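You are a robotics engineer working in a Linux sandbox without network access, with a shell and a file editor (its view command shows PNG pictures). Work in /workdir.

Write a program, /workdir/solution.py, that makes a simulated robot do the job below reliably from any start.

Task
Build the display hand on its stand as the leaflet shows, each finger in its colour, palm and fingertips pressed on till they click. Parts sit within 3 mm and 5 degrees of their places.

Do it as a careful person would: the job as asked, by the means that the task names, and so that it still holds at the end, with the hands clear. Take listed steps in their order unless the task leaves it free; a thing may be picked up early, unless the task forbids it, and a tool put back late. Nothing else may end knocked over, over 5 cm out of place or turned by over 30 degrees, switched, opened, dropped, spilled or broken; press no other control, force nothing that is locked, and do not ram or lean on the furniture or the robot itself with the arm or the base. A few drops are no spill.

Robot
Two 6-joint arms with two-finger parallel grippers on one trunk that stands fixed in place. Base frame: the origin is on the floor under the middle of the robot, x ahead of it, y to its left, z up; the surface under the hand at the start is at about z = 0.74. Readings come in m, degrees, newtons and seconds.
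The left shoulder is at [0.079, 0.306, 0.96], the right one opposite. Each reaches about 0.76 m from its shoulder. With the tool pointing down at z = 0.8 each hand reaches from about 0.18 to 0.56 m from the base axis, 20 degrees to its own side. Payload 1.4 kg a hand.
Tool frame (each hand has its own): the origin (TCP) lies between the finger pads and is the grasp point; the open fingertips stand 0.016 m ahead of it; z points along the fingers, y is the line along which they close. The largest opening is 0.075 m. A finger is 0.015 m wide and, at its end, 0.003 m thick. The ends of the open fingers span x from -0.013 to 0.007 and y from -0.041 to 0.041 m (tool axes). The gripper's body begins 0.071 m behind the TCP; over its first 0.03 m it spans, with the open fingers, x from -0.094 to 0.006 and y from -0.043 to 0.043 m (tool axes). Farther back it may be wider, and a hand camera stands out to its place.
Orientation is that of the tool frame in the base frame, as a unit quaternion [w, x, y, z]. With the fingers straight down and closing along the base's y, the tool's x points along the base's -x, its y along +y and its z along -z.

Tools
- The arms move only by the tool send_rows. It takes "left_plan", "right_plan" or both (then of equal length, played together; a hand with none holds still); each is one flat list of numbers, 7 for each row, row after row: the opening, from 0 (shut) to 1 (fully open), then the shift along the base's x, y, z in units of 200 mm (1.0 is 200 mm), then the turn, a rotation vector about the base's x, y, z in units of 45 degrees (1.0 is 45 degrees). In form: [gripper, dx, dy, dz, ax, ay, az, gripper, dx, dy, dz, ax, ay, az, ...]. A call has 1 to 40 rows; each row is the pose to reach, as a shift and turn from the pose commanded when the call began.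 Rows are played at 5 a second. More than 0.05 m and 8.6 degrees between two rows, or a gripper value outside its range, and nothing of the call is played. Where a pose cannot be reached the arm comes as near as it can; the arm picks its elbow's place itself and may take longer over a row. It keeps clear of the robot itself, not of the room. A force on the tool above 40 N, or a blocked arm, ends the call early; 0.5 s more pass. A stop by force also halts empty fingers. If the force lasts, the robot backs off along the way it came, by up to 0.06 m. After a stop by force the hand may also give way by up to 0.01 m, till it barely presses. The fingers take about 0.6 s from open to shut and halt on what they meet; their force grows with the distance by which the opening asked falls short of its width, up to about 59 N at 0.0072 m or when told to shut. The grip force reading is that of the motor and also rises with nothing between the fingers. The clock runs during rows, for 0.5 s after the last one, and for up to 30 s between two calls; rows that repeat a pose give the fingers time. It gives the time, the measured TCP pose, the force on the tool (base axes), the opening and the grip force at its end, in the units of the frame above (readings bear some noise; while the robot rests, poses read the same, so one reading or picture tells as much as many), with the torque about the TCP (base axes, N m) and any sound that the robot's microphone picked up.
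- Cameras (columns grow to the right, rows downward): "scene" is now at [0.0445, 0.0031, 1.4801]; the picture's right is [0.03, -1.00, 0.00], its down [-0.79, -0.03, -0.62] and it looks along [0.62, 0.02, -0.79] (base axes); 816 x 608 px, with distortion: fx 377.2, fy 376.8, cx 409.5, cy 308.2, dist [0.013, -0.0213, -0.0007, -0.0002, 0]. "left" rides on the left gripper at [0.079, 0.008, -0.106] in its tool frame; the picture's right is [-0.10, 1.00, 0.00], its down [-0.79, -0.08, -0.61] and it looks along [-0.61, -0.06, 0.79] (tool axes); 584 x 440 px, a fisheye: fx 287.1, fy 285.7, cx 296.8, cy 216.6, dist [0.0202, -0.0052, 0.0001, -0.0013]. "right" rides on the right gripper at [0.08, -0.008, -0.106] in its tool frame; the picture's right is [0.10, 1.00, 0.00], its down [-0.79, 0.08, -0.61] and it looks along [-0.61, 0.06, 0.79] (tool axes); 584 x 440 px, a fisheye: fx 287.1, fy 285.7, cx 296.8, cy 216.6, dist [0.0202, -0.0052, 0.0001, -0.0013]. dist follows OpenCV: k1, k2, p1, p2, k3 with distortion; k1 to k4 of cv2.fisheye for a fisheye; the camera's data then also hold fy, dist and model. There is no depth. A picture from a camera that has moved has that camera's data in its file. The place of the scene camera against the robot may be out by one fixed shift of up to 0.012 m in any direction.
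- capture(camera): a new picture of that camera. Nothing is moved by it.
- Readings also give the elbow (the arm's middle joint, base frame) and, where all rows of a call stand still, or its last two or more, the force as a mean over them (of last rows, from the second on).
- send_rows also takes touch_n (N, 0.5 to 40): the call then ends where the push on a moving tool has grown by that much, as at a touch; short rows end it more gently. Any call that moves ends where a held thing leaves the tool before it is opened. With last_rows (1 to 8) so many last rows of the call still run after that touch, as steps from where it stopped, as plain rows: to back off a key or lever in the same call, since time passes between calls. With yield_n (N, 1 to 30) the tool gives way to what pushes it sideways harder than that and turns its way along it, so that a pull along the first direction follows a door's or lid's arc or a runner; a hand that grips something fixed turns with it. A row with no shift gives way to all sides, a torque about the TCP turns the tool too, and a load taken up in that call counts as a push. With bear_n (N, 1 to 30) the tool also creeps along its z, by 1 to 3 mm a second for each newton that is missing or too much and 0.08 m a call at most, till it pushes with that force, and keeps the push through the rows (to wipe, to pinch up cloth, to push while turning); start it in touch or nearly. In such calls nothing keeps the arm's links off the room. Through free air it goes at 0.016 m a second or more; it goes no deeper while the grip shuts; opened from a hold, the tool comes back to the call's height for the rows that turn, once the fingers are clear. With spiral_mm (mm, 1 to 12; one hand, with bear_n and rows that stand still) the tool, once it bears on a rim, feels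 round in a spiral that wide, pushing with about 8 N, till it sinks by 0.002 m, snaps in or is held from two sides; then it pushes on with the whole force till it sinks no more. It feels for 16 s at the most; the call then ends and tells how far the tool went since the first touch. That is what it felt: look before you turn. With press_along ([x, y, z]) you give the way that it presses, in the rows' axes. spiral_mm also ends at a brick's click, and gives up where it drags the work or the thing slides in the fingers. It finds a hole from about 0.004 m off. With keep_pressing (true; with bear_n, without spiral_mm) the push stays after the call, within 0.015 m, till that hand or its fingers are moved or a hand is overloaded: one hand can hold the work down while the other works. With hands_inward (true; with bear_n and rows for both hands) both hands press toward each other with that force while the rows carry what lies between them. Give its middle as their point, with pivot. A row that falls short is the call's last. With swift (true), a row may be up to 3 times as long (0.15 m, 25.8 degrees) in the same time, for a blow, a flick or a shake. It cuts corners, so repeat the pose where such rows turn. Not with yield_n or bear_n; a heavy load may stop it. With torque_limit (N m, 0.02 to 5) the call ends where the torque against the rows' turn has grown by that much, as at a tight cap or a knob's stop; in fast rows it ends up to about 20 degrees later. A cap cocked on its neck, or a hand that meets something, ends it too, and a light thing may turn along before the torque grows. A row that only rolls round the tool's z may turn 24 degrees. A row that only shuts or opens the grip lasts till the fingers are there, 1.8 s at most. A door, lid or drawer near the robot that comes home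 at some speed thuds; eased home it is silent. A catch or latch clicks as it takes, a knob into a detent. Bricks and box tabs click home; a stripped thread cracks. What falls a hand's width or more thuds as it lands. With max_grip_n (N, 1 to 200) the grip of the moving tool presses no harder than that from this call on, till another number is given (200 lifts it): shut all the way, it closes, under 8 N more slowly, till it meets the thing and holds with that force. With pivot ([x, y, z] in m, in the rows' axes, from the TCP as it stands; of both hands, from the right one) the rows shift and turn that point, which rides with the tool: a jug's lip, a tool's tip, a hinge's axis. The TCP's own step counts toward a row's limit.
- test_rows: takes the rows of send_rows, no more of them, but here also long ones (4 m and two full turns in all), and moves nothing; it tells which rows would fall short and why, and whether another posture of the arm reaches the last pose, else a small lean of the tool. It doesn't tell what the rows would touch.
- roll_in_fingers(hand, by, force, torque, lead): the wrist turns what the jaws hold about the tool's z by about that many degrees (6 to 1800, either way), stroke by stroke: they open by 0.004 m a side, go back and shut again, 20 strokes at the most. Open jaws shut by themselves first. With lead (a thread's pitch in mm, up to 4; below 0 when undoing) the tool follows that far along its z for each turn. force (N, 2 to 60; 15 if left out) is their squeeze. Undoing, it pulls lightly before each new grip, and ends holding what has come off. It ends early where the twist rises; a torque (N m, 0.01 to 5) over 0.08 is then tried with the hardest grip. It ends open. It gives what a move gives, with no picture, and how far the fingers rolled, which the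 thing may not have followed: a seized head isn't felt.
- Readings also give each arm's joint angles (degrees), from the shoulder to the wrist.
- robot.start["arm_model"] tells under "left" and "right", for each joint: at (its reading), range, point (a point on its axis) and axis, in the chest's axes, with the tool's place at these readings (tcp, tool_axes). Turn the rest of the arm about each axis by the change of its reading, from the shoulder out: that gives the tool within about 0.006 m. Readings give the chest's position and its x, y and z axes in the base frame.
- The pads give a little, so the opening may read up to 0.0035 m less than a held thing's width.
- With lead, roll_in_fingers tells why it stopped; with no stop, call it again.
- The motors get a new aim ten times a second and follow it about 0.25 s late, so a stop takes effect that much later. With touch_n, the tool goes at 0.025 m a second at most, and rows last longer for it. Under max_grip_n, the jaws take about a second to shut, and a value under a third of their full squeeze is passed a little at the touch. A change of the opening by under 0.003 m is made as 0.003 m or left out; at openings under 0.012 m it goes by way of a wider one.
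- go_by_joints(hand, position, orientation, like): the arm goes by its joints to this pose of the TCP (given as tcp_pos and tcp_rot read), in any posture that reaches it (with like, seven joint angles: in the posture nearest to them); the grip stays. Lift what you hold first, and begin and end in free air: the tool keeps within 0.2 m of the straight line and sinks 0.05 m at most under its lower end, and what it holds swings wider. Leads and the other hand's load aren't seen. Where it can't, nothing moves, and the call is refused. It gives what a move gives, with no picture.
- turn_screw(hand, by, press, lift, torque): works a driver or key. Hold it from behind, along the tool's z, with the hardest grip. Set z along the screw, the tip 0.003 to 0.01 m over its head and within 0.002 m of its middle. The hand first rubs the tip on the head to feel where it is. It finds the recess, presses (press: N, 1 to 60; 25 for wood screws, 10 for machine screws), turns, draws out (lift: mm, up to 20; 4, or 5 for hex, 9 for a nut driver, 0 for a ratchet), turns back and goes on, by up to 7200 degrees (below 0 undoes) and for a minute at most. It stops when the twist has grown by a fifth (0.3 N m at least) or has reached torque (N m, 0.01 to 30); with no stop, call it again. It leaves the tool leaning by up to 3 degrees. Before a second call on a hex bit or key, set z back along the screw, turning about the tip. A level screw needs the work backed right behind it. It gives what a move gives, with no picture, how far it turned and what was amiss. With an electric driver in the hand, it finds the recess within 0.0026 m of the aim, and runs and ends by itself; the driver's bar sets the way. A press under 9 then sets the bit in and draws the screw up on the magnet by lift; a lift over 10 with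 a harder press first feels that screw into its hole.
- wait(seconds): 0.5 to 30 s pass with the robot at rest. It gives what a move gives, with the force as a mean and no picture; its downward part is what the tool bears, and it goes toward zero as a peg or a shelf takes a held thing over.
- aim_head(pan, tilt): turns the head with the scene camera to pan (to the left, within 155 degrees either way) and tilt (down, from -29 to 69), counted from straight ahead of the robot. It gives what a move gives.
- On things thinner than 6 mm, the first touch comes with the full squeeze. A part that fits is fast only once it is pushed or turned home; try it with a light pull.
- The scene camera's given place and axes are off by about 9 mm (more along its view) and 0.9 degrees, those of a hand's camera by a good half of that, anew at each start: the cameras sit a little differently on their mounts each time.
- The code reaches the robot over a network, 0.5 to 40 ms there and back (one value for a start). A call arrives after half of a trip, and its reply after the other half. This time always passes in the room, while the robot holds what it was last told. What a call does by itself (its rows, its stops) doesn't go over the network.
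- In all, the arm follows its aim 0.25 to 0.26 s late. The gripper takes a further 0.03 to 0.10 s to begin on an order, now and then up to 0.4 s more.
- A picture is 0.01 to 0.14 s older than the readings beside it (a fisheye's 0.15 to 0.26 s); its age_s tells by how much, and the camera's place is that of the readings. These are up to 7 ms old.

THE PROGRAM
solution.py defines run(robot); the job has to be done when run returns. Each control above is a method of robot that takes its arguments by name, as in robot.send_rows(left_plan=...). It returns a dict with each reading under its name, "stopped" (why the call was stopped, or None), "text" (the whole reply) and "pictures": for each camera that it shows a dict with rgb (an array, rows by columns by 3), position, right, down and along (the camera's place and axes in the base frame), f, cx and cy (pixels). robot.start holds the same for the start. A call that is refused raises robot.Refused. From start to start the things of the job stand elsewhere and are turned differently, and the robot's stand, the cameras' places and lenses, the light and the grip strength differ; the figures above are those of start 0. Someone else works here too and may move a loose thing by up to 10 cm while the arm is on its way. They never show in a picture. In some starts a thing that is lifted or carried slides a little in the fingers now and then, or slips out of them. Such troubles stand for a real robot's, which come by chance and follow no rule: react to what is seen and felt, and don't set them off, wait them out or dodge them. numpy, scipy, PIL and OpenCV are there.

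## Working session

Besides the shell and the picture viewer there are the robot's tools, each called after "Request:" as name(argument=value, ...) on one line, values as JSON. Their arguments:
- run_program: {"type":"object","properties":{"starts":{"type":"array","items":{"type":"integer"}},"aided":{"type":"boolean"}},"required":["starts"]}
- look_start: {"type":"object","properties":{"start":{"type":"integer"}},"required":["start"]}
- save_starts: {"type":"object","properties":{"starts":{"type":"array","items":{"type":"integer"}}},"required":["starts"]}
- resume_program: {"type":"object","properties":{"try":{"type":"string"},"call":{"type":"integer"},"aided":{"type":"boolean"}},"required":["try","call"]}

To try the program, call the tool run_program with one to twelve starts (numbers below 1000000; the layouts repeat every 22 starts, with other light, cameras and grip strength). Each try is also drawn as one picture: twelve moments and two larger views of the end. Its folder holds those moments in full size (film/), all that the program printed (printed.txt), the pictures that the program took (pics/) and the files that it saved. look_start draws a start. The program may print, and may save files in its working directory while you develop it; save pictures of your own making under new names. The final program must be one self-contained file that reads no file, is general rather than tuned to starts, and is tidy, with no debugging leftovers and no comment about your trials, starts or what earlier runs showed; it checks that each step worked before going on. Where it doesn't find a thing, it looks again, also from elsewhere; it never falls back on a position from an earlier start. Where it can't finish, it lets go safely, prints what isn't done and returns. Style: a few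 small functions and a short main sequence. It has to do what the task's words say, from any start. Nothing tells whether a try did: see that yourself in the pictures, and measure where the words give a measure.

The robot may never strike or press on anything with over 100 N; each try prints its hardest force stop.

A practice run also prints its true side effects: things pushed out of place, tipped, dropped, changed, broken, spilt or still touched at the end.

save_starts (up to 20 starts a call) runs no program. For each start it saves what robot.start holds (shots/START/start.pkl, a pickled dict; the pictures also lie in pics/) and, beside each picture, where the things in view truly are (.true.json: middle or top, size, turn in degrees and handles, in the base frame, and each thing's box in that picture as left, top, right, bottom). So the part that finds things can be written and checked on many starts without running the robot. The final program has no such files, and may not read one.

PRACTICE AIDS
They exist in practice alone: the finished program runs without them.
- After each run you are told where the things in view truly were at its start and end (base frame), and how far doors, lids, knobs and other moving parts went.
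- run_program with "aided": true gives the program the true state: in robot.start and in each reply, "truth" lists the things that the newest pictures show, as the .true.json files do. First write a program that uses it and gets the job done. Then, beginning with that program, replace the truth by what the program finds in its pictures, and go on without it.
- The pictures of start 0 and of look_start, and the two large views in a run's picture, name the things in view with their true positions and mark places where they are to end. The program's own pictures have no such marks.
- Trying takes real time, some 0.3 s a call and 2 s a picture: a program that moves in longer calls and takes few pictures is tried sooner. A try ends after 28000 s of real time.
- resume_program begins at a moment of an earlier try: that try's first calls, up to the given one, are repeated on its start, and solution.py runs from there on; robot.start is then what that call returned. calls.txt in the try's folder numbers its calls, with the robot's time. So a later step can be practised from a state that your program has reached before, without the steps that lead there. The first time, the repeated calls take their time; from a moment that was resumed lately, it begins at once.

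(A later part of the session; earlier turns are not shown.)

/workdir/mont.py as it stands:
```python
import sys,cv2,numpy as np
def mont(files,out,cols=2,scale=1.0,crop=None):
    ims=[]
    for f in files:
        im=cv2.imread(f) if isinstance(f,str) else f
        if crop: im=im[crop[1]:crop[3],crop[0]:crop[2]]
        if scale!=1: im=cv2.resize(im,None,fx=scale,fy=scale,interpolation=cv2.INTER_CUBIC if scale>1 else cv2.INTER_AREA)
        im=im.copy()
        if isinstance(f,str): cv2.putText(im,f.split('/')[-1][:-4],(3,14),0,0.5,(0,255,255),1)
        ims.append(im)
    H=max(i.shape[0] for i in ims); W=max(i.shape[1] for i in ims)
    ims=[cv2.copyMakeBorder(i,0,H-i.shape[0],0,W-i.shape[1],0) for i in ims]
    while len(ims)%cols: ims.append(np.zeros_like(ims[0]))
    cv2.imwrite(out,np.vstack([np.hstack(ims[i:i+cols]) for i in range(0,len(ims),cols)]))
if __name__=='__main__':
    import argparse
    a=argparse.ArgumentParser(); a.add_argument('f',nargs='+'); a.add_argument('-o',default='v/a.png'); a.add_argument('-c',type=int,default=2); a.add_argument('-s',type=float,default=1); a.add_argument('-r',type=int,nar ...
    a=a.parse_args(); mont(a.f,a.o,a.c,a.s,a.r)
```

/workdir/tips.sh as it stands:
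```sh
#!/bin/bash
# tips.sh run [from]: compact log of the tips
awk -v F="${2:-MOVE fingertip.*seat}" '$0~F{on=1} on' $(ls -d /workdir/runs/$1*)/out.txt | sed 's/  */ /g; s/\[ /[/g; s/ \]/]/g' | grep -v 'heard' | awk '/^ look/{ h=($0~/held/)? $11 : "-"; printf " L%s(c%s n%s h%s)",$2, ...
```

```bash
cd /workdir && sed 's/  */ /g' runs/027_start10/out.txt | cut -c1-150; cat plan23.txt | cut -c1-250
```

```text
 look 1 call 370 r 1 min 0.77 d 0.9 0.16 held 0.00 d[0. 0. 0.] [0. 0. 0.]
 look 2 call 371 s 4 min 0.90 d 0.0 0.00 held 0.00 d[0. 0. 0.] [0. 0. 0.]
 look 3 call 374 r 1 min 0.75 d 0.6 0.11 held 0.00 d[0. 0. 0.] [0. 0. 0.]
 look 4 call 375 s 4 min 0.93 d 0.0 0.00 held 0.00 d[0. 0. 0.] [0. 0. 0.]
 dip [ 0.74 -0.38 -2.04]
 wiggle [-0.99 -1.27 -4.43]
 ! 379 None ['heard: snap']
 click True pushes 2
 in (0, 0) [-2.11 0.65 -0.15] [1.8, 0.3, -1.3]
 look 5 call 382 r 1 min 0.77 d 0.6 0.07 held 0.00 d[0. 0. 0.] [0. 0. 0.]
END ['fingertip 2', 'fingertip 3', 'fingertip 4']
real 26 in calls 24 calls 382 looks 5
0 54s 4:r115/330~ | 1:l90(1.3) 5:r70(1.2) 2:l-50(1.8) 3:l-90~ 3:r80(1.3) 4:r100~ 4:r80(1.2)
1 45s sr:l40> | r:r30(1.2) 1:l70(1.3) 3:r80(1.2) 2:l80(1.3) 5:l-60(1.7) 4:r-90~ 4:r90(1.2)
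2 41s | 2:l-70(1.2) 4:r-60(1.4) 3:l-60(1.3) 1:r60(2.3) 5:r-50> 5:l0(0.3)
3 57s 3:l90/300~ | 1:r60(1.3) 5:r80(1.4) 4:l-50(1.5) 3:r-50> 3:l10(0.4) 2:r60(2.4)
```

```bash
cd /workdir && grep -n "look 128 " runs/023_start7/out.txt | cut -c1-60; echo '["023_start7",128]' > where.json; W=150 ./tips.sh 023_start7 "MOVE fingertip.*r-80" | grep -v '^ true' | cut -c1-170 | head -5
```

```text
264:  look 128 call 441 r 1 min 0.57 d 0.0 0.00 held 0.57 d[
MOVE fingertip 5 r-80 seat -12 cost 1.7 1.8 h 0 from [0.25 -0.09] call 429
 L126(c431 n2 h-) L127(c433 n2 h-) took width 0.0162
 L128(c441 n1 h0.57) L129(c443 n1 h0.63)  dip [-1.18 -1.05 6.08] False/4 MISS (0, 0) [-1.24 -2.38 9.75] [-6.1, -0.3, 1.8]
 L130(c450 n0 h0.00) L131(c454 n0 h0.00)  dip [-0.14 -0.67 -2.27] False/4 MISS (0, 0) [-0.59 -2.88 9.07] [1.1, -3.7, 1.5]
 L132(c461 n0 h0.00) L133(c463 n0 h0.00)  dip [0.5 -0.38 -2.71] False/4 MISS (0, 1.2) [-0.42 -0.55 6.92] [2.0, 0.2, 0.8]
```

Request:
resume_program(try="023_start7", call=441, aided=true)

```text
start 7: the program ran to its end; ended at 786 s after 96 calls; force stops 0; side effects: none; picture: runs/028_start7/film.png
truly, at the start (base frame, m): hand stand middle [0.464, 0.005, 0.777], turned 106.0 degrees; cuff middle [0.326, 0.224, 0.752], turned -119.0 degrees; wrist ring middle [0.337, -0.211, 0.747], turned -117.0 degrees; long finger segment middle [0.511, 0.224, 0.757], turned 177.0 degrees; long finger segment middle [0.5, -0.272, 0.755], turned -32.0 degrees; short finger segment middle [0.254, -0.138, 0.749], turned -162.0 degrees; long finger segment middle [0.223, 0.086, 0.758], turned -35.0 degrees; short finger segment middle [0.352, 0.036, 0.751], turned 167.0 degrees; long finger segment middle [0.403, 0.373, 0.756], turned 22.0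 degrees; short finger segment middle [0.325, -0.404, 0.749], turned -18.0 degrees; long finger segment middle [0.353, -0.031, 0.752], turned 164.0 degrees; short finger segment middle [0.248, 0.003, 0.747], turned -97.0 degrees; palm middle [0.592, -0.161, 0.809], turned -93.0 degrees; fingertip middle [0.273, 0.293, 0.749], turned -75.0 degrees; fingertip middle [0.198, -0.099, 0.749], turned 150.0 degrees; fingertip middle [0.466, 0.192, 0.749], turned -159.0 degrees
truly, at the end (base frame, m): hand stand middle [0.465, 0.005, 0.777], turned 106.0 degrees; cuff middle [0.465, 0.005, 0.766], turned -43.0 degrees; wrist ring middle [0.465, 0.005, 0.785], turned -115.0 degrees; long finger segment middle [0.448, 0.064, 0.846], turned 149.0 degrees; long finger segment middle [0.455, 0.04, 0.878], turned 2.0 degrees; short finger segment middle [0.455, 0.04, 0.903], turned -129.0 degrees; long finger segment middle [0.462, 0.016, 0.881], turned -112.0 degrees; short finger segment middle [0.462, 0.017, 0.91], turned 161.0 degrees; long finger segment middle [0.468, -0.007, 0.879], turned -50.0 degrees; short finger segment middle [0.468, -0.006, 0.904], turned 121.0 degrees; long finger segment middle [0.474, -0.029, 0.875], turned 148.0 degrees; short finger segment middle [0.475, -0.03, 0.895], turned -123.0 degrees; palm middle [0.461, 0.017, 0.862], turned -74.0 degrees; fingertip middle [0.448, 0.064, 0.873], turned 136.0 degrees; fingertip middle [0.461, 0.018, 0.938], turned 91.0 degrees; fingertip middle [0.455, 0.04, 0.923], turned 75.0 degrees
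```

```bash
cd /workdir && sed 's/  */ /g' runs/028_start7/out.txt | cut -c1-150; cat plan23.txt | cut -c1-250 | tail -n +5; python3 mont.py runs/028_start7/see/00{1,2}.jpg -c 2 -s 0.7 -o v/a.png
```

```text
 look 1 call 443 r 1 min 0.59 d 0.0 0.00 held 0.59 d[-0.3 -0.21 0.19] [0.01 0.11 0.04]
 look 2 call 444 s 8 min 0.45 d 0.0 0.00 held 0.70 d[-0.26 0.02 0.22] [ 0.02 -0.97 0.08]
 dip [-0.72 -1.37 6.32]
 wiggle [-0.69 -1.75 5.65]
 ! 451 stopped in row 11 (right hand): the arm was blocked (hand on something outside); the commanded pose is now the measured one []
 click False pushes 5
 MISS (0, 0) [-0.7 -0.74 -0.72] [3.3, -1.6, 0.1]
 look 3 call 453 r 1 min 0.73 d 1.3 0.21 held 0.00 d[ 0. -0.01 0.02] [ 0. -0.01 0.02]
 look 4 call 454 s 8 min 0.47 d 0.0 0.00 held 0.84 d[-0.24 0. 0.19] [-0.01 -0.44 0.04]
 dip [ 0.37 -0.76 -4.24]
 ! 460 stopped in row 11 (right hand): the arm was blocked (hand on something outside); the commanded pose is now the measured one []
 click False pushes 5
 MISS (0, 0) [ 0.58 -0.25 3.9 ] [7.6, -0.6, 3.9]
 look 5 call 462 r 2 min 0.57 d 1.2 0.14 held 0.57 d[0.14 0.02 0.13] [-0.04 0.22 0.04]
 look 6 call 463 s 8 min 0.50 d 0.0 0.00 held 0.76 d[ 0.19 -0.03 -0.33] [-0.01 -0.15 0.04]
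 look 7 call 465 r 1 min 0.46 d 0.0 0.01 held 0.46 d[ 0.05 -0.01 -0.1 ] [-0.02 0.05 0.07]
 look 8 call 466 s 7 min 0.50 d 0.0 0.00 held 0.68 d[ 0.02 -0.01 -0.08] [-0. -0.37 0.05]
 dip [ 0.17 0.05 -2.44]
 wiggle [ 0.11 -0.85 -3.38]
 ! 472 stopped in row 11 (right hand): the arm was blocked (hand on something outside); the commanded pose is now the measured one []
 click False pushes 4
 MISS (0, 2.5) [ 0.75 -1.09 5.96] [4.5, -1.8, 3.4]
 look 9 call 474 r 1 min 0.87 d 0.3 0.04 held 0.00 d[-0.01 0. 0.01] [-0. -0.01 0. ]
 look 10 call 475 s 8 min 0.51 d 0.0 0.00 held 0.73 d[ 0.09 -0. 0.04] [-0. -0.23 0.05]
 look 11 call 478 r 1 min 0.60 d 0.9 0.12 held 0.00 d[-0.03 0. 0.07] [-0. -0.05 0. ]
 look 12 call 479 s 8 min 0.47 d 0.0 0.00 held 0.83 d[-0.2 -0.03 -0.77] [ 0. -0.83 0.14]
 look 13 call 484 r 1 min 0.77 d 1.0 0.14 held 0.00 d[0.05 0. 0.07] [-0. -0.01 0. ]
 look 14 call 485 s 7 min 0.50 d 0.0 0.00 held 0.85 d[ 0.32 -0.05 -0.59] [0. 0.07 0.23]
 dip [-0.53 -0.8 -3.52]
 wiggle [-0.16 0.01 -5.1 ]
 click False pushes 2
 MISS (0, -2.5) [-0.31 0.11 5.59] [6.1, -0.4, 1.7]
 look 15 call 493 r 1 min 0.76 d 0.3 0.03 held 0.00 d[ 0.03 -0. -0.1 ] [ 0. -0.01 -0. ]
 look 16 call 494 s 7 min 0.47 d 0.0 0.00 held 0.78 d[ 0.14 -0.03 0.07] [-0.01 -0.74 0.16]
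 look 17 call 499 r 0 min 0.00 d 0.0 0.00 held 0.00 d[0. 0. 0.] [0. 0. 0.]
 look 18 call 500 s 7 min 0.48 d 0.0 0.00 held 0.83 d[-0.42 -0.04 -0.7 ] [-0.03 0.3 0.13]
 look 19 call 505 r 0 min 0.00 d 0.0 0.00 held 0.00 d[0. 0. 0.] [0. 0. 0.]
 look 20 call 506 s 6 min 0.71 d 0.0 0.00 held 0.79 d[ 0.4 -0.05 -0.28] [0.02 0.31 0.25]
 dip [ 0.46 0.51 -3.23]
 wiggle [-0.37 0.25 -4.65]
 click False pushes 2
 MISS (2.5, 0) [-2.54 -0.56 6.68] [4.9, -0.1, 1.4]
 look 21 call 516 r 0 min 0.00 d 0.0 0.00 held 0.00 d[0. 0. 0.] [0. 0. 0.]
 look 22 call 517 s 7 min 0.45 d 0.0 0.00 held 0.83 d[-0.15 -0.02 0.54] [ 0. -0.34 0.17]
 look 23 call 519 r 1 min 0.69 d 0.6 0.09 held 0.00 d[-0.35 -0. -0.09] [ 0.01 -0.04 0.02]
 look 24 call 520 s 7 min 0.47 d 0.0 0.00 held 0.88 d[-0.03 -0.04 1.43] [ 0. -0.38 0.14]
 look 25 call 525 r 1 min 0.80 d 0.9 0.11 held 0.00 d[-0.01 -0. 0.06] [-0. 0.01 0. ]
 look 26 call 526 s 8 min 0.46 d 0.0 0.00 held 0.85 d[ 0.11 -0.04 0.41] [0.03 1.22 0.16]
 dip [-1.3 -0.52 -3.66]
 wiggle [-1.11 -1.23 -4.86]
 click False pushes 2
 MISS (-2.5, 0) [ 0.27 -1.07 5.49] [-7.8, -2.1, 4.2]
 look 27 call 537 r 2 min 0.43 d 0.8 0.21 held 0.00 d[-0.15 0.01 0.24] [0. 0. 0.01]
END []
real 229 in calls 215 calls 537 looks 27
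4 113s 5:r90~ | p:r40> DRAG r r [ 0.81 -0.05 -0.59] [0. 0. 0.] DRAG r r [ 0.75 -0.05 -0.66] [22.79 -1.41  0.  ] DRAG r r [ 0.63 -0.04 -0.78] [22.78 -1.5   0.  ] 2:l-70(1.4) 4:r90(1.1) 1:l-60(1.4) 3:l-90~ 3:r90(1.1) 5:l-90~ 5:r90(1.1)
5 26s | p:r70(1.3) 3:l60(1.2) 1:r80(1.5) 5:l80(1.1) 4:r60(1.5) 2:l90/90~ 2:l80(1.1)
6 35s | sg:r30> 3:l60(1.1) 2:l70(1.1) 1:r80(1.2) 5:r60(1.8) 4:l90/270~ 4:l80(1.1)
7 39s DRAG 3 r [-0.73 -0.18 -0.66] [0.  0.  1.7] 3:l90/210~ | 1:l60(1.2) 2:r-70(1.6) 5:l-70(1.4) 4:l60(2.0) 3:r-80(2.8)
8 34s DRAG 1 r [ 0.51 -0.24 -0.83] [ 9.63 -4.53  1.7 ] | sp:l40(1.5) 4:l70(1.2) 3:r60(1.4) 5:r60(1.5) 2:l60(1.7) 1:r115/90~ 1:l70(1.4)
9 26s | 1:l-70(1.4) 4:r80(1.1) 3:r70(2.0) 2:r100(1.6) 5:l90~ 5:r90(1.1)
10 16s | 2:l-60(2.2) 3:l80(1.1) 4:l60(1.4) 1:l80(1.3) ?5
11 39s DRAG 2 l [-0.53  0.17 -0.83] [-10.16   3.17   1.7 ] | lr:l50(1.7) 1:l-60(1.3) 4:r90(1.1) 3:r70(1.2) 5:l-50(1.7) 2:l90/270~ 2:r90(1.2)
12 52s | sg:r20> 5:r80(1.1) 3:l70(1.3) 2:r80(1.3) 4:r100(1.9) 1:r-50> 1:l30(0.7)
13 48s 1:r-90~ | 4:l80(1.1) 2:r-70(1.3) 5:l80(1.4) 1:r-50(1.6) 3:l-50> 3:r10(0.4)
14 94s lp:r50> DRAG 1 l [ 0.55  0.08 -0.83] [10.54  1.51  1.7 ] DRAG 1 l [ 0.69  0.11 -0.72] [10.52  1.62  1.7 ] | p:l80> r:r40(1.4) sg:r0> 5:r90(1.2) 3:r80(1.4) 2:l60(2.1) 4:l-50> 4:l30(0.8) 1:l-50> 1:l30(0.8)
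15 61s DRAG 1 l [ 0.56 -0.06 -0.83] [10.58 -1.16  1.7 ] | p:r50(1.3) 5:l80(1.1) 4:r-70(1.3) 2:r60(1.3) 3:r110~ 3:l80(1.1) 1:l115/270~ 1:l90(1.1)
```

View /workdir/v/a.png

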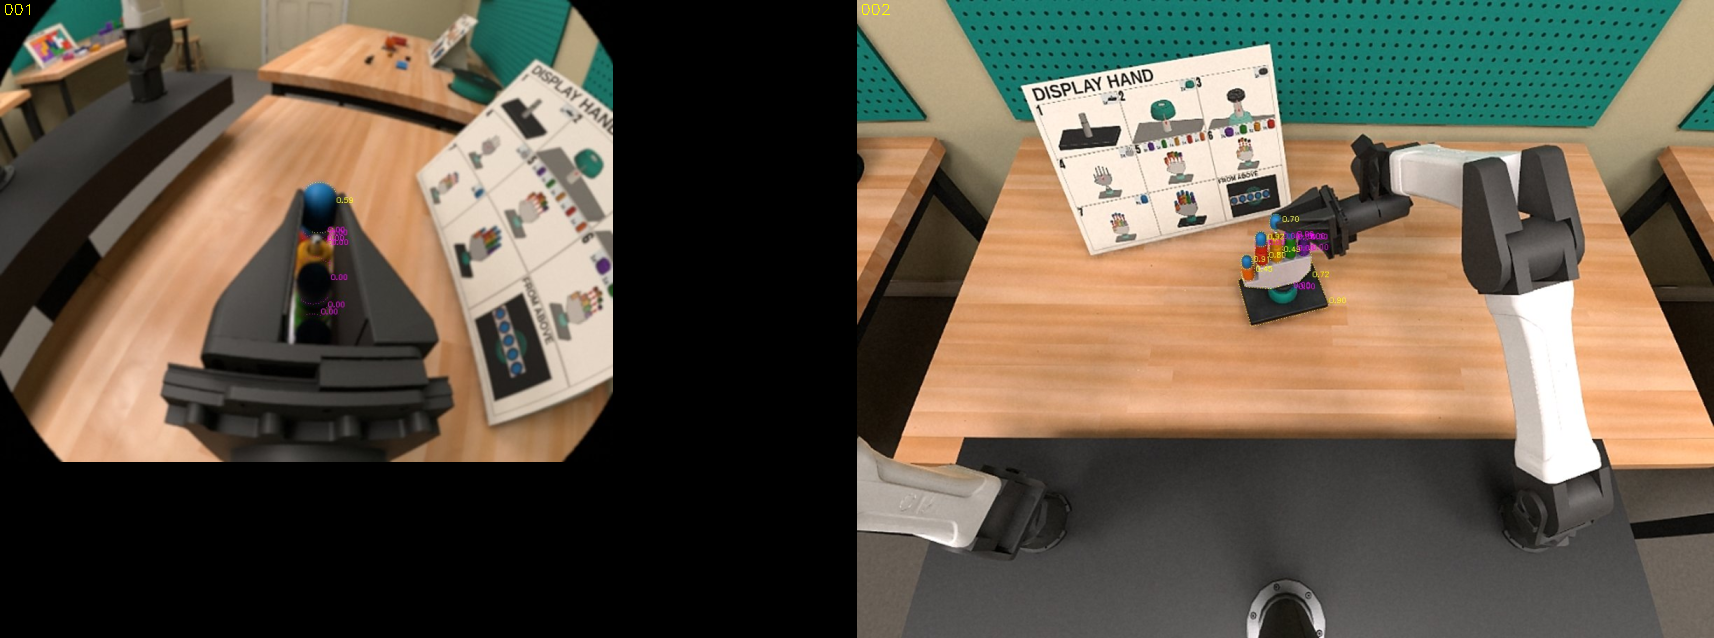

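```bash
cd /workdir; cat plan23.txt | cut -c1-220; ls; wc -l src/*; ps aux | grep python | head
```

```text
0 54s 4:r115/330~ | 1:l90(1.3) 5:r70(1.2) 2:l-50(1.8) 3:l-90~ 3:r80(1.3) 4:r100~ 4:r80(1.2)
1 45s sr:l40> | r:r30(1.2) 1:l70(1.3) 3:r80(1.2) 2:l80(1.3) 5:l-60(1.7) 4:r-90~ 4:r90(1.2)
2 41s | 2:l-70(1.2) 4:r-60(1.4) 3:l-60(1.3) 1:r60(2.3) 5:r-50> 5:l0(0.3)
3 57s 3:l90/300~ | 1:r60(1.3) 5:r80(1.4) 4:l-50(1.5) 3:r-50> 3:l10(0.4) 2:r60(2.4)
4 113s 5:r90~ | p:r40> DRAG r r [ 0.81 -0.05 -0.59] [0. 0. 0.] DRAG r r [ 0.75 -0.05 -0.66] [22.79 -1.41  0.  ] DRAG r r [ 0.63 -0.04 -0.78] [22.78 -1.5   0.  ] 2:l-70(1.4) 4:r90(1.1) 1:l-60(1.4) 3:l-90~ 3:r90(1.1) 5:l-9
5 26s | p:r70(1.3) 3:l60(1.2) 1:r80(1.5) 5:l80(1.1) 4:r60(1.5) 2:l90/90~ 2:l80(1.1)
6 35s | sg:r30> 3:l60(1.1) 2:l70(1.1) 1:r80(1.2) 5:r60(1.8) 4:l90/270~ 4:l80(1.1)
7 39s DRAG 3 r [-0.73 -0.18 -0.66] [0.  0.  1.7] 3:l90/210~ | 1:l60(1.2) 2:r-70(1.6) 5:l-70(1.4) 4:l60(2.0) 3:r-80(2.8)
8 34s DRAG 1 r [ 0.51 -0.24 -0.83] [ 9.63 -4.53  1.7 ] | sp:l40(1.5) 4:l70(1.2) 3:r60(1.4) 5:r60(1.5) 2:l60(1.7) 1:r115/90~ 1:l70(1.4)
9 26s | 1:l-70(1.4) 4:r80(1.1) 3:r70(2.0) 2:r100(1.6) 5:l90~ 5:r90(1.1)
10 16s | 2:l-60(2.2) 3:l80(1.1) 4:l60(1.4) 1:l80(1.3) ?5
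11 39s DRAG 2 l [-0.53  0.17 -0.83] [-10.16   3.17   1.7 ] | lr:l50(1.7) 1:l-60(1.3) 4:r90(1.1) 3:r70(1.2) 5:l-50(1.7) 2:l90/270~ 2:r90(1.2)
12 52s | sg:r20> 5:r80(1.1) 3:l70(1.3) 2:r80(1.3) 4:r100(1.9) 1:r-50> 1:l30(0.7)
13 48s 1:r-90~ | 4:l80(1.1) 2:r-70(1.3) 5:l80(1.4) 1:r-50(1.6) 3:l-50> 3:r10(0.4)
14 94s lp:r50> DRAG 1 l [ 0.55  0.08 -0.83] [10.54  1.51  1.7 ] DRAG 1 l [ 0.69  0.11 -0.72] [10.52  1.62  1.7 ] | p:l80> r:r40(1.4) sg:r0> 5:r90(1.2) 3:r80(1.4) 2:l60(2.1) 4:l-50> 4:l30(0.8) 1:l-50> 1:l30(0.8)
15 61s DRAG 1 l [ 0.56 -0.06 -0.83] [10.58 -1.16  1.7 ] | p:r50(1.3) 5:l80(1.1) 4:r-70(1.3) 2:r60(1.3) 3:r110~ 3:l80(1.1) 1:l115/270~ 1:l90(1.1)
16 50s | r:r40(1.2) sg:r0> 2:l60(1.2) 3:r80(1.3) 5:l90(1.5) 4:r-90~ 4:l80(1.2) 1:r110~ 1:l90(1.2)
__pycache__
att.txt
ba.py
body.pkl
dbg.py
dev.py
e1.py
e2.py
e3.py
e30.py
e4.py
e40.py
e41.py
e42.py
ed.py
exp_head.py
flip_023_start11.pkl
flip_023_start12.pkl
kin.py
mk.sh
models.py
mont.py
o.sh
off.py
pics
plan23.txt
res.py
runs
s.sh
shapefit.py
shots
solution.py
src
src_v1
src_v2
src_v3
start0
t1.py
t10.py
t11.py
t12.py
t13.py
t14.py
t15.py
t16.py
t17.py
t18.py
t19.py
t2.py
t20.py
t21.py
t22.py
t23.py
t24.py
t25.py
t26.py
t27.py
t28.py
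t29.py
t3.py
t30.py
t31.py
t32.py
t33.py
t34.py
t35.py
t36.py
t37.py
t38.py
t39.py
t4.py
t40.py
t41.py
t42.py
t43.py
t44.py
t45.py
t46.py
t5.py
t6.py
t7.py
t8.py
tips.sh
v
vis.py
where.json
  192 src/a_base.py
  622 src/b_see.py
  257 src/c_move.py
  173 src/d_plan.py
  343 src/e_job.py
 1587 total
agent     6841  0.0  0.0   4320  2696 ?        S    19:17   0:00 grep python
```

```bash
cd /workdir; cat src/a_base.py src/c_move.py
```

```text
"""Builds the display hand on its stand: cuff, wrist ring, palm, long and short segments, fingertips.

One Kalman filter holds the poses of all parts together with the errors of both arms and their
cameras, and is fed with the parts' outlines in every picture. Grips are chosen by inverse
kinematics and a clearance model; a part that can't go straight to its place is set down in between.
"""
import itertools
from functools import partial
from typing import NamedTuple

import cv2
import numpy as np
from scipy.spatial import ConvexHull, cKDTree
from scipy.spatial.transform import Rotation

MM, DEG = 0.001, np.pi / 180
TABLE = 0.74
UP = np.array([0, 0, 1.0])
SIDE = {"left": 1, "right": -1}


# ---------------------------------------------------------------- geometry

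def unit(v):
    return v / np.linalg.norm(v, axis=-1, keepdims=True)


def turn(x=0.0, y=0.0, z=0.0):
    """The rotation matrix of a rotation vector."""
    return cv2.Rodrigues(np.array([x, y, z], float))[0]


def frame(p=(0, 0, 0), R=np.eye(3)):
    T = np.eye(4)
    T[:3, :3], T[:3, 3] = R, p
    return T


def inverse(T):
    return frame(-T[:3, :3].T @ T[:3, 3], T[:3, :3].T)


def apply(T, points):
    return np.asarray(points) @ T[:3, :3].T + T[:3, 3]


def rotvec(R):
    return Rotation.from_matrix(R[:3, :3]).as_rotvec()


def adjoint(T):
    A = np.zeros((6, 6))
    A[:3, :3] = A[3:, 3:] = T[:3, :3]
    A[:3, 3:] = np.cross(T[:3, 3], T[:3, :3].T).T
    return A


def heading(v):
    return np.arctan2(v[1], v[0])


def wrap(angle, period=2 * np.pi):
    return (angle + period / 2) % period - period / 2


# ---------------------------------------------------------------- arm kinematics

UPPER_ARM, FOREARM, WRIST = 0.264, np.array([-0.06, 0, 0.245]), 0.0739
WRIST_TO_TCP = np.array([0.044, 0, 0.1663])
LOWEST, HIGHEST = np.radians([-140, -88, 14, -88, -88, -118]), np.radians([140, 118, 175, 88, 88, 118])


def shoulder(hand):
    return np.array([0.06, 0.3 * SIDE[hand], 0.96])


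def tool_axes(yaw, lean):
    """Fingers down and closing level, leaning toward the direction yaw."""
    return turn(z=yaw) @ turn(y=np.pi - lean)


def forward(hand, q):
    """The tool's frame, and a point and an axis for each joint."""
    R = turn(z=q[0])
    points, across = [shoulder(hand), shoulder(hand) + 0.02 * R[:, 0]], R[:, 1]
    for angle, link in zip(q[1:4], (UPPER_ARM * UP, FOREARM, WRIST * UP)):
        R = R @ turn(y=angle)
        points.append(points[-1] + R @ link)
    swing, R = R[:, 0], R @ turn(x=q[4]) @ turn(z=q[5])
    return (frame(points[-1] + R @ WRIST_TO_TCP, R), np.array(points + points[-1:]),
            np.array([UP, across, across, across, swing, R[:, 2]]))


def joints_for(hand, T):
    """The joint angles that give a tool frame; None beyond the arm's length."""
    w = apply(T, -WRIST_TO_TCP) - shoulder(hand)
    M = turn(z=-heading(w)) @ T[:3, :3]
    pitch = np.arctan2(M[0, 2], M[2, 2]) % (2 * np.pi)
    r, z = np.hypot(w[0], w[1]) - 0.02 - WRIST * np.sin(pitch), w[2] - WRIST * np.cos(pitch)
    fore = np.linalg.norm(FOREARM)
    cosine = (r * r + z * z - UPPER_ARM ** 2 - fore ** 2) / (2 * UPPER_ARM * fore)
    if abs(cosine) > 1:
        return None
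    bend = np.arccos(cosine)
    lift = np.arctan2(r, z) - np.arctan2(fore * np.sin(bend), UPPER_ARM + fore * cosine)
    elbow = bend + np.arctan2(-FOREARM[0], FOREARM[2])
    return np.array([heading(w), lift, elbow, pitch - lift - elbow, -np.arcsin(M[1, 2]), np.arctan2(M[1, 0], M[1, 1])])


def gravity_torque(hand, q):
    T, points, axes = forward(hand, q)
    masses = np.array([0, 1.47, 0.98, 0.47, 0.40, 0.85])
    centres = np.vstack([(points[:-1] + points[1:]) / 2, apply(T, [-0.03, 0, -0.097])])
    moments = np.cumsum((masses[:, None] * centres)[::-1], 0)[::-1] - np.cumsum(masses[::-1])[::-1, None] * points
    return (np.cross(moments, -9.81 * UP) * axes).sum(1)


# ---------------------------------------------------------------- shapes

class Solid:
    """A convex piece, given by its corners in mm. The outline of a shiny one isn't measured."""

    def __init__(self, corners, shiny=False):
        self.corners, self.shiny = np.asarray(corners, float) * MM, shiny
        self.planes = np.unique(ConvexHull(self.corners).equations.round(6), axis=0)
        self.middle = (self.corners.min(0) + self.corners.max(0)) / 2
        self.reach = np.linalg.norm(self.corners - self.middle, axis=1).max()

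    def distances(self, points):
        return points @ self.planes[:, :3].T + self.planes[:, 3]

    def skin(self, step=4 * MM):
        """Points spread over the surface."""
        axes = [np.linspace(a, b, int((b - a) / step) + 2) for a, b in zip(self.corners.min(0), self.corners.max(0))]
        grid = np.stack(np.meshgrid(*axes), -1).reshape(-1, 3)
        d = self.distances(grid)
        return (grid - self.planes[d.argmax(1), :3] * d.max(1)[:, None])[abs(d.max(1)) < step / 2]

    def entered_at(self, origin, rays):
        """How far along each ray the solid begins; infinite for a miss."""
        rate = rays @ self.planes[:, :3].T + 1e-12
        t = -self.distances(origin) / rate
        near, far = np.where(rate < 0, t, 0).max(1), np.where(rate > 0, t, np.inf).min(1)
        return np.where(near < far, near, np.inf)


def lathe(profile, x=0, sides=32, shiny=False):
    angles = np.arange(sides) * 2 * np.pi / sides
    return Solid([(x + r * np.cos(a), r * np.sin(a), z) for r, z in profile for a in angles], shiny)


def bead(diameter, height, chamfer):
    r = diameter / 2
    return lathe([(r - chamfer, 0), (r, chamfer), (r, height - chamfer), (r - chamfer, height)])


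def slab(outline, thickness, shiny=False):
    return Solid([(x, y, z) for x, z in outline for y in (-thickness / 2, thickness / 2)], shiny)


def box(xs, ys, zs, shiny=False):
    return Solid(list(itertools.product(xs, ys, zs)), shiny)


# finger colour: (pin's x on the palm, height of its foot, lengths of its segments), in mm
DIGITS = {"orange": (-62, 35, (34,)), "red": (-36, 69, (31, 18)), "yellow": (-12, 69, (36, 22)),
          "green": (12, 69, (32, 19)), "purple": (36, 69, (25, 15))}
PIN_RADIUS, PIN_STUB = 3, 11
PLATE, CUFF_HEIGHT, RING_HEIGHT, TENON_TOP = 14, 24, 14, 74
PLATE_CORNERS = [(sx * (75 - i), sy * (50 - j), z) for sx in (1, -1) for sy in (1, -1)
                 for z, i, j in ((0, 2, 2), (2, 2, 0), (2, 0, 2), (12, 2, 0), (12, 0, 2), (PLATE, 2, 2))]
STAND_SHAPE = [Solid(PLATE_CORNERS), lathe([(9, PLATE), (9, 52)], sides=12, shiny=True),
               box((-7.5, 7.5), (-4, 4), (52, TENON_TOP), shiny=True)]
CUFF_SHAPE = [lathe([(26.8, 0), (27.05, 2.4), (27.05, 10.5), (25, 17.8), (22.9, 23.3), (21, CUFF_HEIGHT)])]
RING_SHAPE = [bead(38.05, RING_HEIGHT, 2.9)]
TIP_SHAPE = [lathe([(8.45, 0), (8.87, 0.45), (8.87, 12.3), (8, 16), (6.05, 19), (3.05, 21)])]
PALM_SHAPE = [slab([(-27.3, 0), (27.3, 0), (46.7, 26.7), (46.7, 69), (-46.7, 69), (-46.7, 26.7)], 24.3),
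              slab([(-27.3, 0), (0, 0), (0, 34.9), (-71.7, 34.9), (-71.7, 25.7)], 24.3)]
PALM_SHAPE += [lathe([(PIN_RADIUS, foot), (PIN_RADIUS, foot + sum(lengths) + PIN_STUB)], x, 8, shiny=True)
               for x, foot, lengths in DIGITS.values()]

# One finger's outline as its camera sees it: (x, distance from the pad's face, z) in the tool's axes, in mm.
FINGER = np.array([(6.5, 23.2, -52.1), (6.1, 21.3, -45.9), (6.1, 13.9, -28), (6.1, 7.6, -13), (5.5, 5.6, 0), (5.9, 2.6, 15.3),
                   (4.6, 0, 16), (-6, 0, 16), (-19.3, 0, 1), (-28.8, 0, -14), (-38.9, 0, -29)])
FINGER_PIECES = [[(x, y, z) for z, back, thick in levels for x in (6, back) for y in (0, thick)]
                 for levels in ([(16, -6, 2.8), (1, -19.3, 5.5), (-13, -28.3, 7.6)], [(-13, -28.3, 7.6), (-45, -55, 21.3)],
                                [(-45, -55, 21.3), (-71, -94, 24)])]
FINGER_SOLIDS = {side: [Solid(np.multiply(piece, (1, side, 1))) for piece in FINGER_PIECES] for side in (1, -1)}
GRIPPER_SOLIDS = [box((-96, 8), (-52, 52), (-112, -55)), box((68, 104), (-24, 24), (-135, -97)),
                  box((0, 80), (-18, 18), (-135, -105)), lathe([(36, -205), (36, -110)], -44, 8)]
LINK_SOLIDS = [lathe([(radius, -50), (radius, length + 50)], sides=8, shiny=True) for radius, length in ((65, 264), (75, 252), (55, 74))]
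OPEN = 0.075


# ---------------------------------------------------------------- clearance

def stacked_planes(solids):
    most = max(len(solid.planes) for solid in solids)
    return np.array([np.resize(solid.planes, (most, 4)) for solid in solids], np.float32)


TOOL_PLANES = stacked_planes(FINGER_SOLIDS[1] + GRIPPER_SOLIDS)
BODY_CORNERS = np.vstack([solid.corners for solid in GRIPPER_SOLIDS])
FINGER_CORNERS = np.vstack([solid.corners for solid in FINGER_SOLIDS[1] + FINGER_SOLIDS[-1]])
TOOL_OUTLINE = MM * np.array([(-44, 0, -166), (79, 0, -106)] + [(x, side * y, z) for side in (1, -1)
                                                                for x, y, z in ((-90, 40, -85), (0, 40, -85), (0, 20, 5))])
BEAM_MIDDLE, BEAM_HALF = np.array([0, 0, 0.843]), np.array([0.187, 0.47, 0.04])


def clearance(T, width, cloud, margin=0.0):
    """How near a tool at T comes to a cloud of points, up to 30 mm; all but the fingers count margin nearer."""
    local = (cloud - T[:3, 3]) @ T[:3, :3]
    local[:, 1] = abs(local[:, 1])
    local = local[(local[:, 1] < 0.09) & (abs(local[:, 0]) < 0.13) & (local[:, 2] < 0.046)].astype(np.float32)
    if not len(local):
        return 0.03
    planes, fingers = TOOL_PLANES.copy(), len(FINGER_PIECES)
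    planes[:fingers, :, 3] -= planes[:fingers, :, 1] * width / 2
    planes[fingers:, :, 3] -= margin
    return min((planes[..., :3] @ local.T + planes[..., 3:]).max(1).min(), 0.03)


def height_over_table(T, margin=0.0):
    return min((FINGER_CORNERS @ T[2, :3]).min(), (BODY_CORNERS @ T[2, :3]).min() - margin) + T[2, 3] - TABLE


def link_clearance(points, axes, cloud):
    """How near the forearm, the wrist and the motor that stands out from it come to the table or a cloud of points."""
    middles = np.vstack([np.linspace(points[2], points[3], 5)[2:], points[4], points[4] - 0.068 * axes[4]])
    lowest = middles[:, 2].min()
    high = cloud[cloud[:, 2] > lowest - 0.08]
    return np.linalg.norm(high[:, None] - middles, axis=2).min(initial=min(0.08, lowest - TABLE)) - 0.05


def body_clearance(hand, q):
    """How near an arm comes to the room that the robot keeps round its beam, its post and the upper arm."""
    T, joints, _ = forward(hand, q)
    points = np.vstack([np.linspace(joints[2], joints[3], 3), apply(T, TOOL_OUTLINE)])
    outside = abs(points - BEAM_MIDDLE) - BEAM_HALF
    beam = np.linalg.norm(outside.clip(0), axis=1) + outside.max(1).clip(None, 0)
    upper_arm = np.linalg.norm(points[3:, None] - np.linspace(joints[1], joints[2], 9), axis=2)
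    return min(beam[:3].min() - 0.04, beam[3:].min(), np.linalg.norm(points[:, :2], axis=1).min() - 0.1, upper_arm.min() - 0.07)


def raised(T, height):
    return frame(height * UP) @ T


# ---------------------------------------------------------------- moving

GRIP_POINT = np.array([0, 0, 12 * MM])
LAG = np.radians([0.17, 0.39, 0.35, 0.26, 0.27, 0.27])
COMPLIANCE = ArmModel.FLEX + 1 / np.array([80, 80, 80, 11, 11, 11])


def pushing(hand, q, force, point=GRIP_POINT):
    """The joint aims with which an arm held at q exerts a force at a point of its tool."""
    T, points, axes = forward(hand, q)
    return q + COMPLIANCE * (np.cross(axes, apply(T, point) - points) @ force)


class Stuck(Exception):
    """The job can't go on."""


class Slipped(Exception):
    """A held thing has left the fingers."""


class Arm:
    """Moves one arm through joint angles, allowing for its joints' friction and give."""

    def __init__(self, robot, world, hand):
        self.robot, self.world, self.hand, self.model = robot, world, hand, world.arms[hand]
        self.aim, self.opening, self.load, self.span, self.clicked = self.model.q, OPEN, None, 0, False
        self.parking = np.radians([75 * SIDE[hand], -5, 100, 65, 0, 0])

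    def read(self, name):
        return self.world.reading[f"{self.hand}_{name}"]

    def pose(self):
        return self.model.pose()

    def reach(self, T, spare=3 * DEG):
        """The joint readings for a true tool pose, or None if it lies too near the arm's limits."""
        q = self.model.readings_for(T, exact=False)
        return q if q is not None and (q > LOWEST + spare).all() and (q < HIGHEST - spare).all() and q[2] > 25 * DEG else None

    def send(self, path, rest=1, step=0.03):
        """Plays a path of joint aims as rows; true if nothing stood in the way."""
        aims = [self.aim]
        for q in path:
            aims += list(np.linspace(aims[-1], q, self.steps(aims[-1], q, step) + 1)[1:])
        aims += aims[-1:] * rest
        for first in range(0, len(aims) - 1, 24):
            start, *poses = (forward(self.hand, q)[0] for q in aims[first:first + 25])
            rows = [(self.opening / OPEN, *(T - start)[:3, 3] / 0.2, *rotvec(T @ inverse(start)) / (45 * DEG)) for T in poses]
            reply = self.robot.send_rows(**{self.hand + "_plan": np.ravel(rows).tolist()})
            self.world.take(reply)
            self.clicked |= "snap" in reply["text"] or "click" in reply["text"]
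            halted = reply["stopped"] or "short" in reply["text"] or "out of reach" in reply["text"]
            self.aim = self.model.q if halted else aims[first + len(rows)]
            if self.load and self.read("width") < self.span / 2:
                self.load = None
                raise Slipped
            if halted or "leant" in reply["text"]:
                return False
        return True

    def follow(self, path, step):
        """Goes through free air along joint readings and ends at rest on the last."""
        lead, aims = self.aim - self.model.q, []
        for before, q in zip([self.model.q] + path, path):
            lead = np.where(abs(q - before) > 0.05 * DEG, LAG * np.sign(q - before), lead)
            aims.append(q + lead)
        if not self.send(aims, 1, step):
            return False
        self.model.came_from(before)
        return True

    def steps(self, a, b, step):
        poses = [forward(self.hand, q)[0] for q in np.linspace(a, b, 5)]
        shares = [max(np.linalg.norm((B - A)[:3, 3]) / step, np.linalg.norm(rotvec(B @ inverse(A))) / (7 * DEG))
                  for A, B in zip(poses, poses[1:])]
        return max(1, int(np.ceil(4 * max(shares))))

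    def line(self, T, step=0.015):
        """Goes straight to a true tool pose."""
        start = self.pose()
        shift, spin = (T - start)[:3, 3], rotvec(T @ inverse(start))
        shares = np.linspace(0, 1, int(np.linalg.norm(shift) / step) + 2)[1:]
        path = [self.model.readings_for(frame(start[:3, 3] + s * shift, turn(*s * spin) @ start[:3, :3])) for s in shares]
        path = [np.clip(q, LOWEST, HIGHEST) for q in itertools.takewhile(lambda q: q is not None, path)]
        return bool(path) and self.follow(path, 1.5 * step) and len(path) == len(shares)

    def levers(self, point):
        """How a point in the room moves with each joint."""
        _, points, axes = forward(self.hand, self.model.q + self.model.slack(self.model.torque, self.model.sides))
        return np.cross(axes @ self.model.footing()[:3, :3].T, point - apply(self.model.footing(), points))

    def shift(self, change):
        """Turns some joints a little while friction holds the others."""
        q, sign = self.model.q, np.sign(change)
        gap = self.aim - q
        return self.send([q + np.where(sign, change + sign * np.maximum(LAG, sign * gap), 0.6 * gap)])

    def nudge(self, point, target, within, dipping=False):
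        """Brings a point of the tool to a target by the fewest and finest joints; gives its distance before and after each try.

        With dipping it only has to be where the shoulder alone would lower it onto the target.
        """
        distances = []
        while True:
            here = apply(self.pose(), point)
            levers = self.levers(here)
            flatten = np.eye(3) - np.outer(levers[1], UP) / levers[1, 2] * dipping
            miss, offers = flatten @ (target - here), []
            distances.append(np.linalg.norm(miss))
            if distances[-1] < within or len(distances) > 4:
                return distances
            for joints in (list(c) for n in (1, 2, 3) for c in itertools.combinations(range(6), n)):
                A, change = np.vstack([flatten @ levers[joints].T, 0.2 * levers[joints, 2], 0.015 * np.eye(len(joints))]), np.zeros(6)
                change[joints], residual = np.linalg.lstsq(A, np.pad(miss, (0, len(A) - 3)), rcond=None)[:2]
                offers.append((residual.sum() + np.square(A * 0.13 * DEG).sum(), change))
            if not self.shift(min(offers, key=lambda offer: offer[0])[1]):
                return distances + [np.inf]

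    def dip(self, point, depth):
        """Lowers a point of the tool by the shoulder alone, which hardly lets it stray."""
        return self.shift(-depth / self.levers(apply(self.pose(), point))[1, 2] * (np.arange(6) == 1))

    def wiggle(self, point):
        """Leans lightly on a point of the load and urges it to all sides in turn, so that a chamfer can draw it in."""
        forces = [(1.2 * np.cos(a), 1.2 * np.sin(a), -2.5) for a in np.arange(0, 720, 60) * DEG]
        self.send([pushing(self.hand, self.model.q, force, point) for force in [-2.5 * UP] * 2 + forces + [-2.5 * UP, -2 * UP]])

    def press(self, give):
        """Gives short pushes straight down, ever harder, till a click is heard.

        It gives up where the load strays, or hasn't sunk by give after the second push.
        """
        self.clicked, start = False, apply(self.pose(), GRIP_POINT)
        for count, force in enumerate((9, 17, 22, 28, 33, 33)):
            whole = self.send([pushing(self.hand, self.model.q, -f * UP) for f in (0.9 * force, force, 0.97 * force, 1.5)], 0, 0.025)
            *aside, sunk = start - apply(self.pose(), GRIP_POINT)
            if self.clicked or not whole or np.hypot(*aside) > 4 * MM or (count and sunk < give):
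                break
        return self.clicked

    def grip(self, opening):
        self.opening = float(np.clip(opening, 0, OPEN))
        self.send([self.aim])

    def pick(self, thing, point, width):
        """Shuts the fingers on a point of a thing, which is the load from then on if the width is right."""
        self.grip(0)
        self.span = self.read("width")
        thing.lost = not 0.6 * width < self.span < width + 4 * MM
        if not thing.lost:
            held = inverse(self.pose()) @ thing.pose()
            held[1, 3] -= apply(held, point)[1]
            thing.put(self.model, held, [1, 0.3, 1, 1, 2, 1], apply(held, point))
            self.load = thing

    def release(self, play):
        self.load = None
        self.grip(self.span + play)

    def rise(self, height):
        self.line(raised(self.pose(), height))

    def room(self, q, cloud):
        """The clearance of the arm and its load at some joint readings."""
        T, points, axes = forward(self.hand, q + self.model.slack(0, 0))
        T, points = self.model.footing() @ T, apply(self.model.footing(), points)
        room = min(clearance(T, max(self.opening, self.read("width")), cloud), height_over_table(T),
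                   link_clearance(points, axes, cloud), body_clearance(self.hand, q))
        if self.load:
            held = T @ self.load.local()
            near = apply(inverse(held), cloud)
            near = near[np.linalg.norm(near, axis=1) < self.load.height + 0.1]
            room = min([room, apply(held, self.load.skin)[:, 2].min() - TABLE]
                       + [solid.distances(near).max(1).min(initial=1) for solid in self.load.solids[:2]])
        return room

    def travel(self, goal):
        """Goes to joint readings by the shortest of some ways that lead clear over everything."""
        start, cloud = self.model.q, self.world.cloud(self.load)
        lifts = np.radians([(0, -a, b, -c, 0, 0) for a, b, c in
                            ((0, 0, 0), (10, 0, 0), (20, 0, 0), (20, 20, 0), (20, 0, 20), (35, 10, 0), (35, 35, 0), (50, 30, 10))])
        wanted = min(0.02, self.room(start, cloud) - 1 * MM, self.room(goal, cloud) - 1 * MM)
        best = -np.inf, None
        for out, back in sorted(itertools.product(lifts, lifts), key=lambda pair: abs(np.array(pair)).sum()):
            path = [start] + [np.clip(q, LOWEST + 2 * DEG, HIGHEST - 2 * DEG) for q in (start + out, goal + back)] + [goal]
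            room = np.inf
            for q in (q for a, b in zip(path, path[1:]) for q in np.linspace(a, b, int(abs(b - a).max() / (2 * DEG)) + 1)[1:]):
                room = min(room, self.room(q, cloud))
                if room <= best[0]:
                    break
            best = max(best, (room, path), key=lambda way: way[0])
            if room >= wanted:
                break
        path = [q for a, q in zip(best[1], best[1][1:]) if abs(q - a).max() > 1e-6]
        if path and self.follow(path, 0.03 if self.load else 0.045):
            self.aim = self.model.q + np.clip(self.aim - self.model.q, -4 * LAG, 4 * LAG)

    def park(self):
        if abs(self.model.q - self.parking).max() > 3 * DEG:
            self.travel(self.parking)
```

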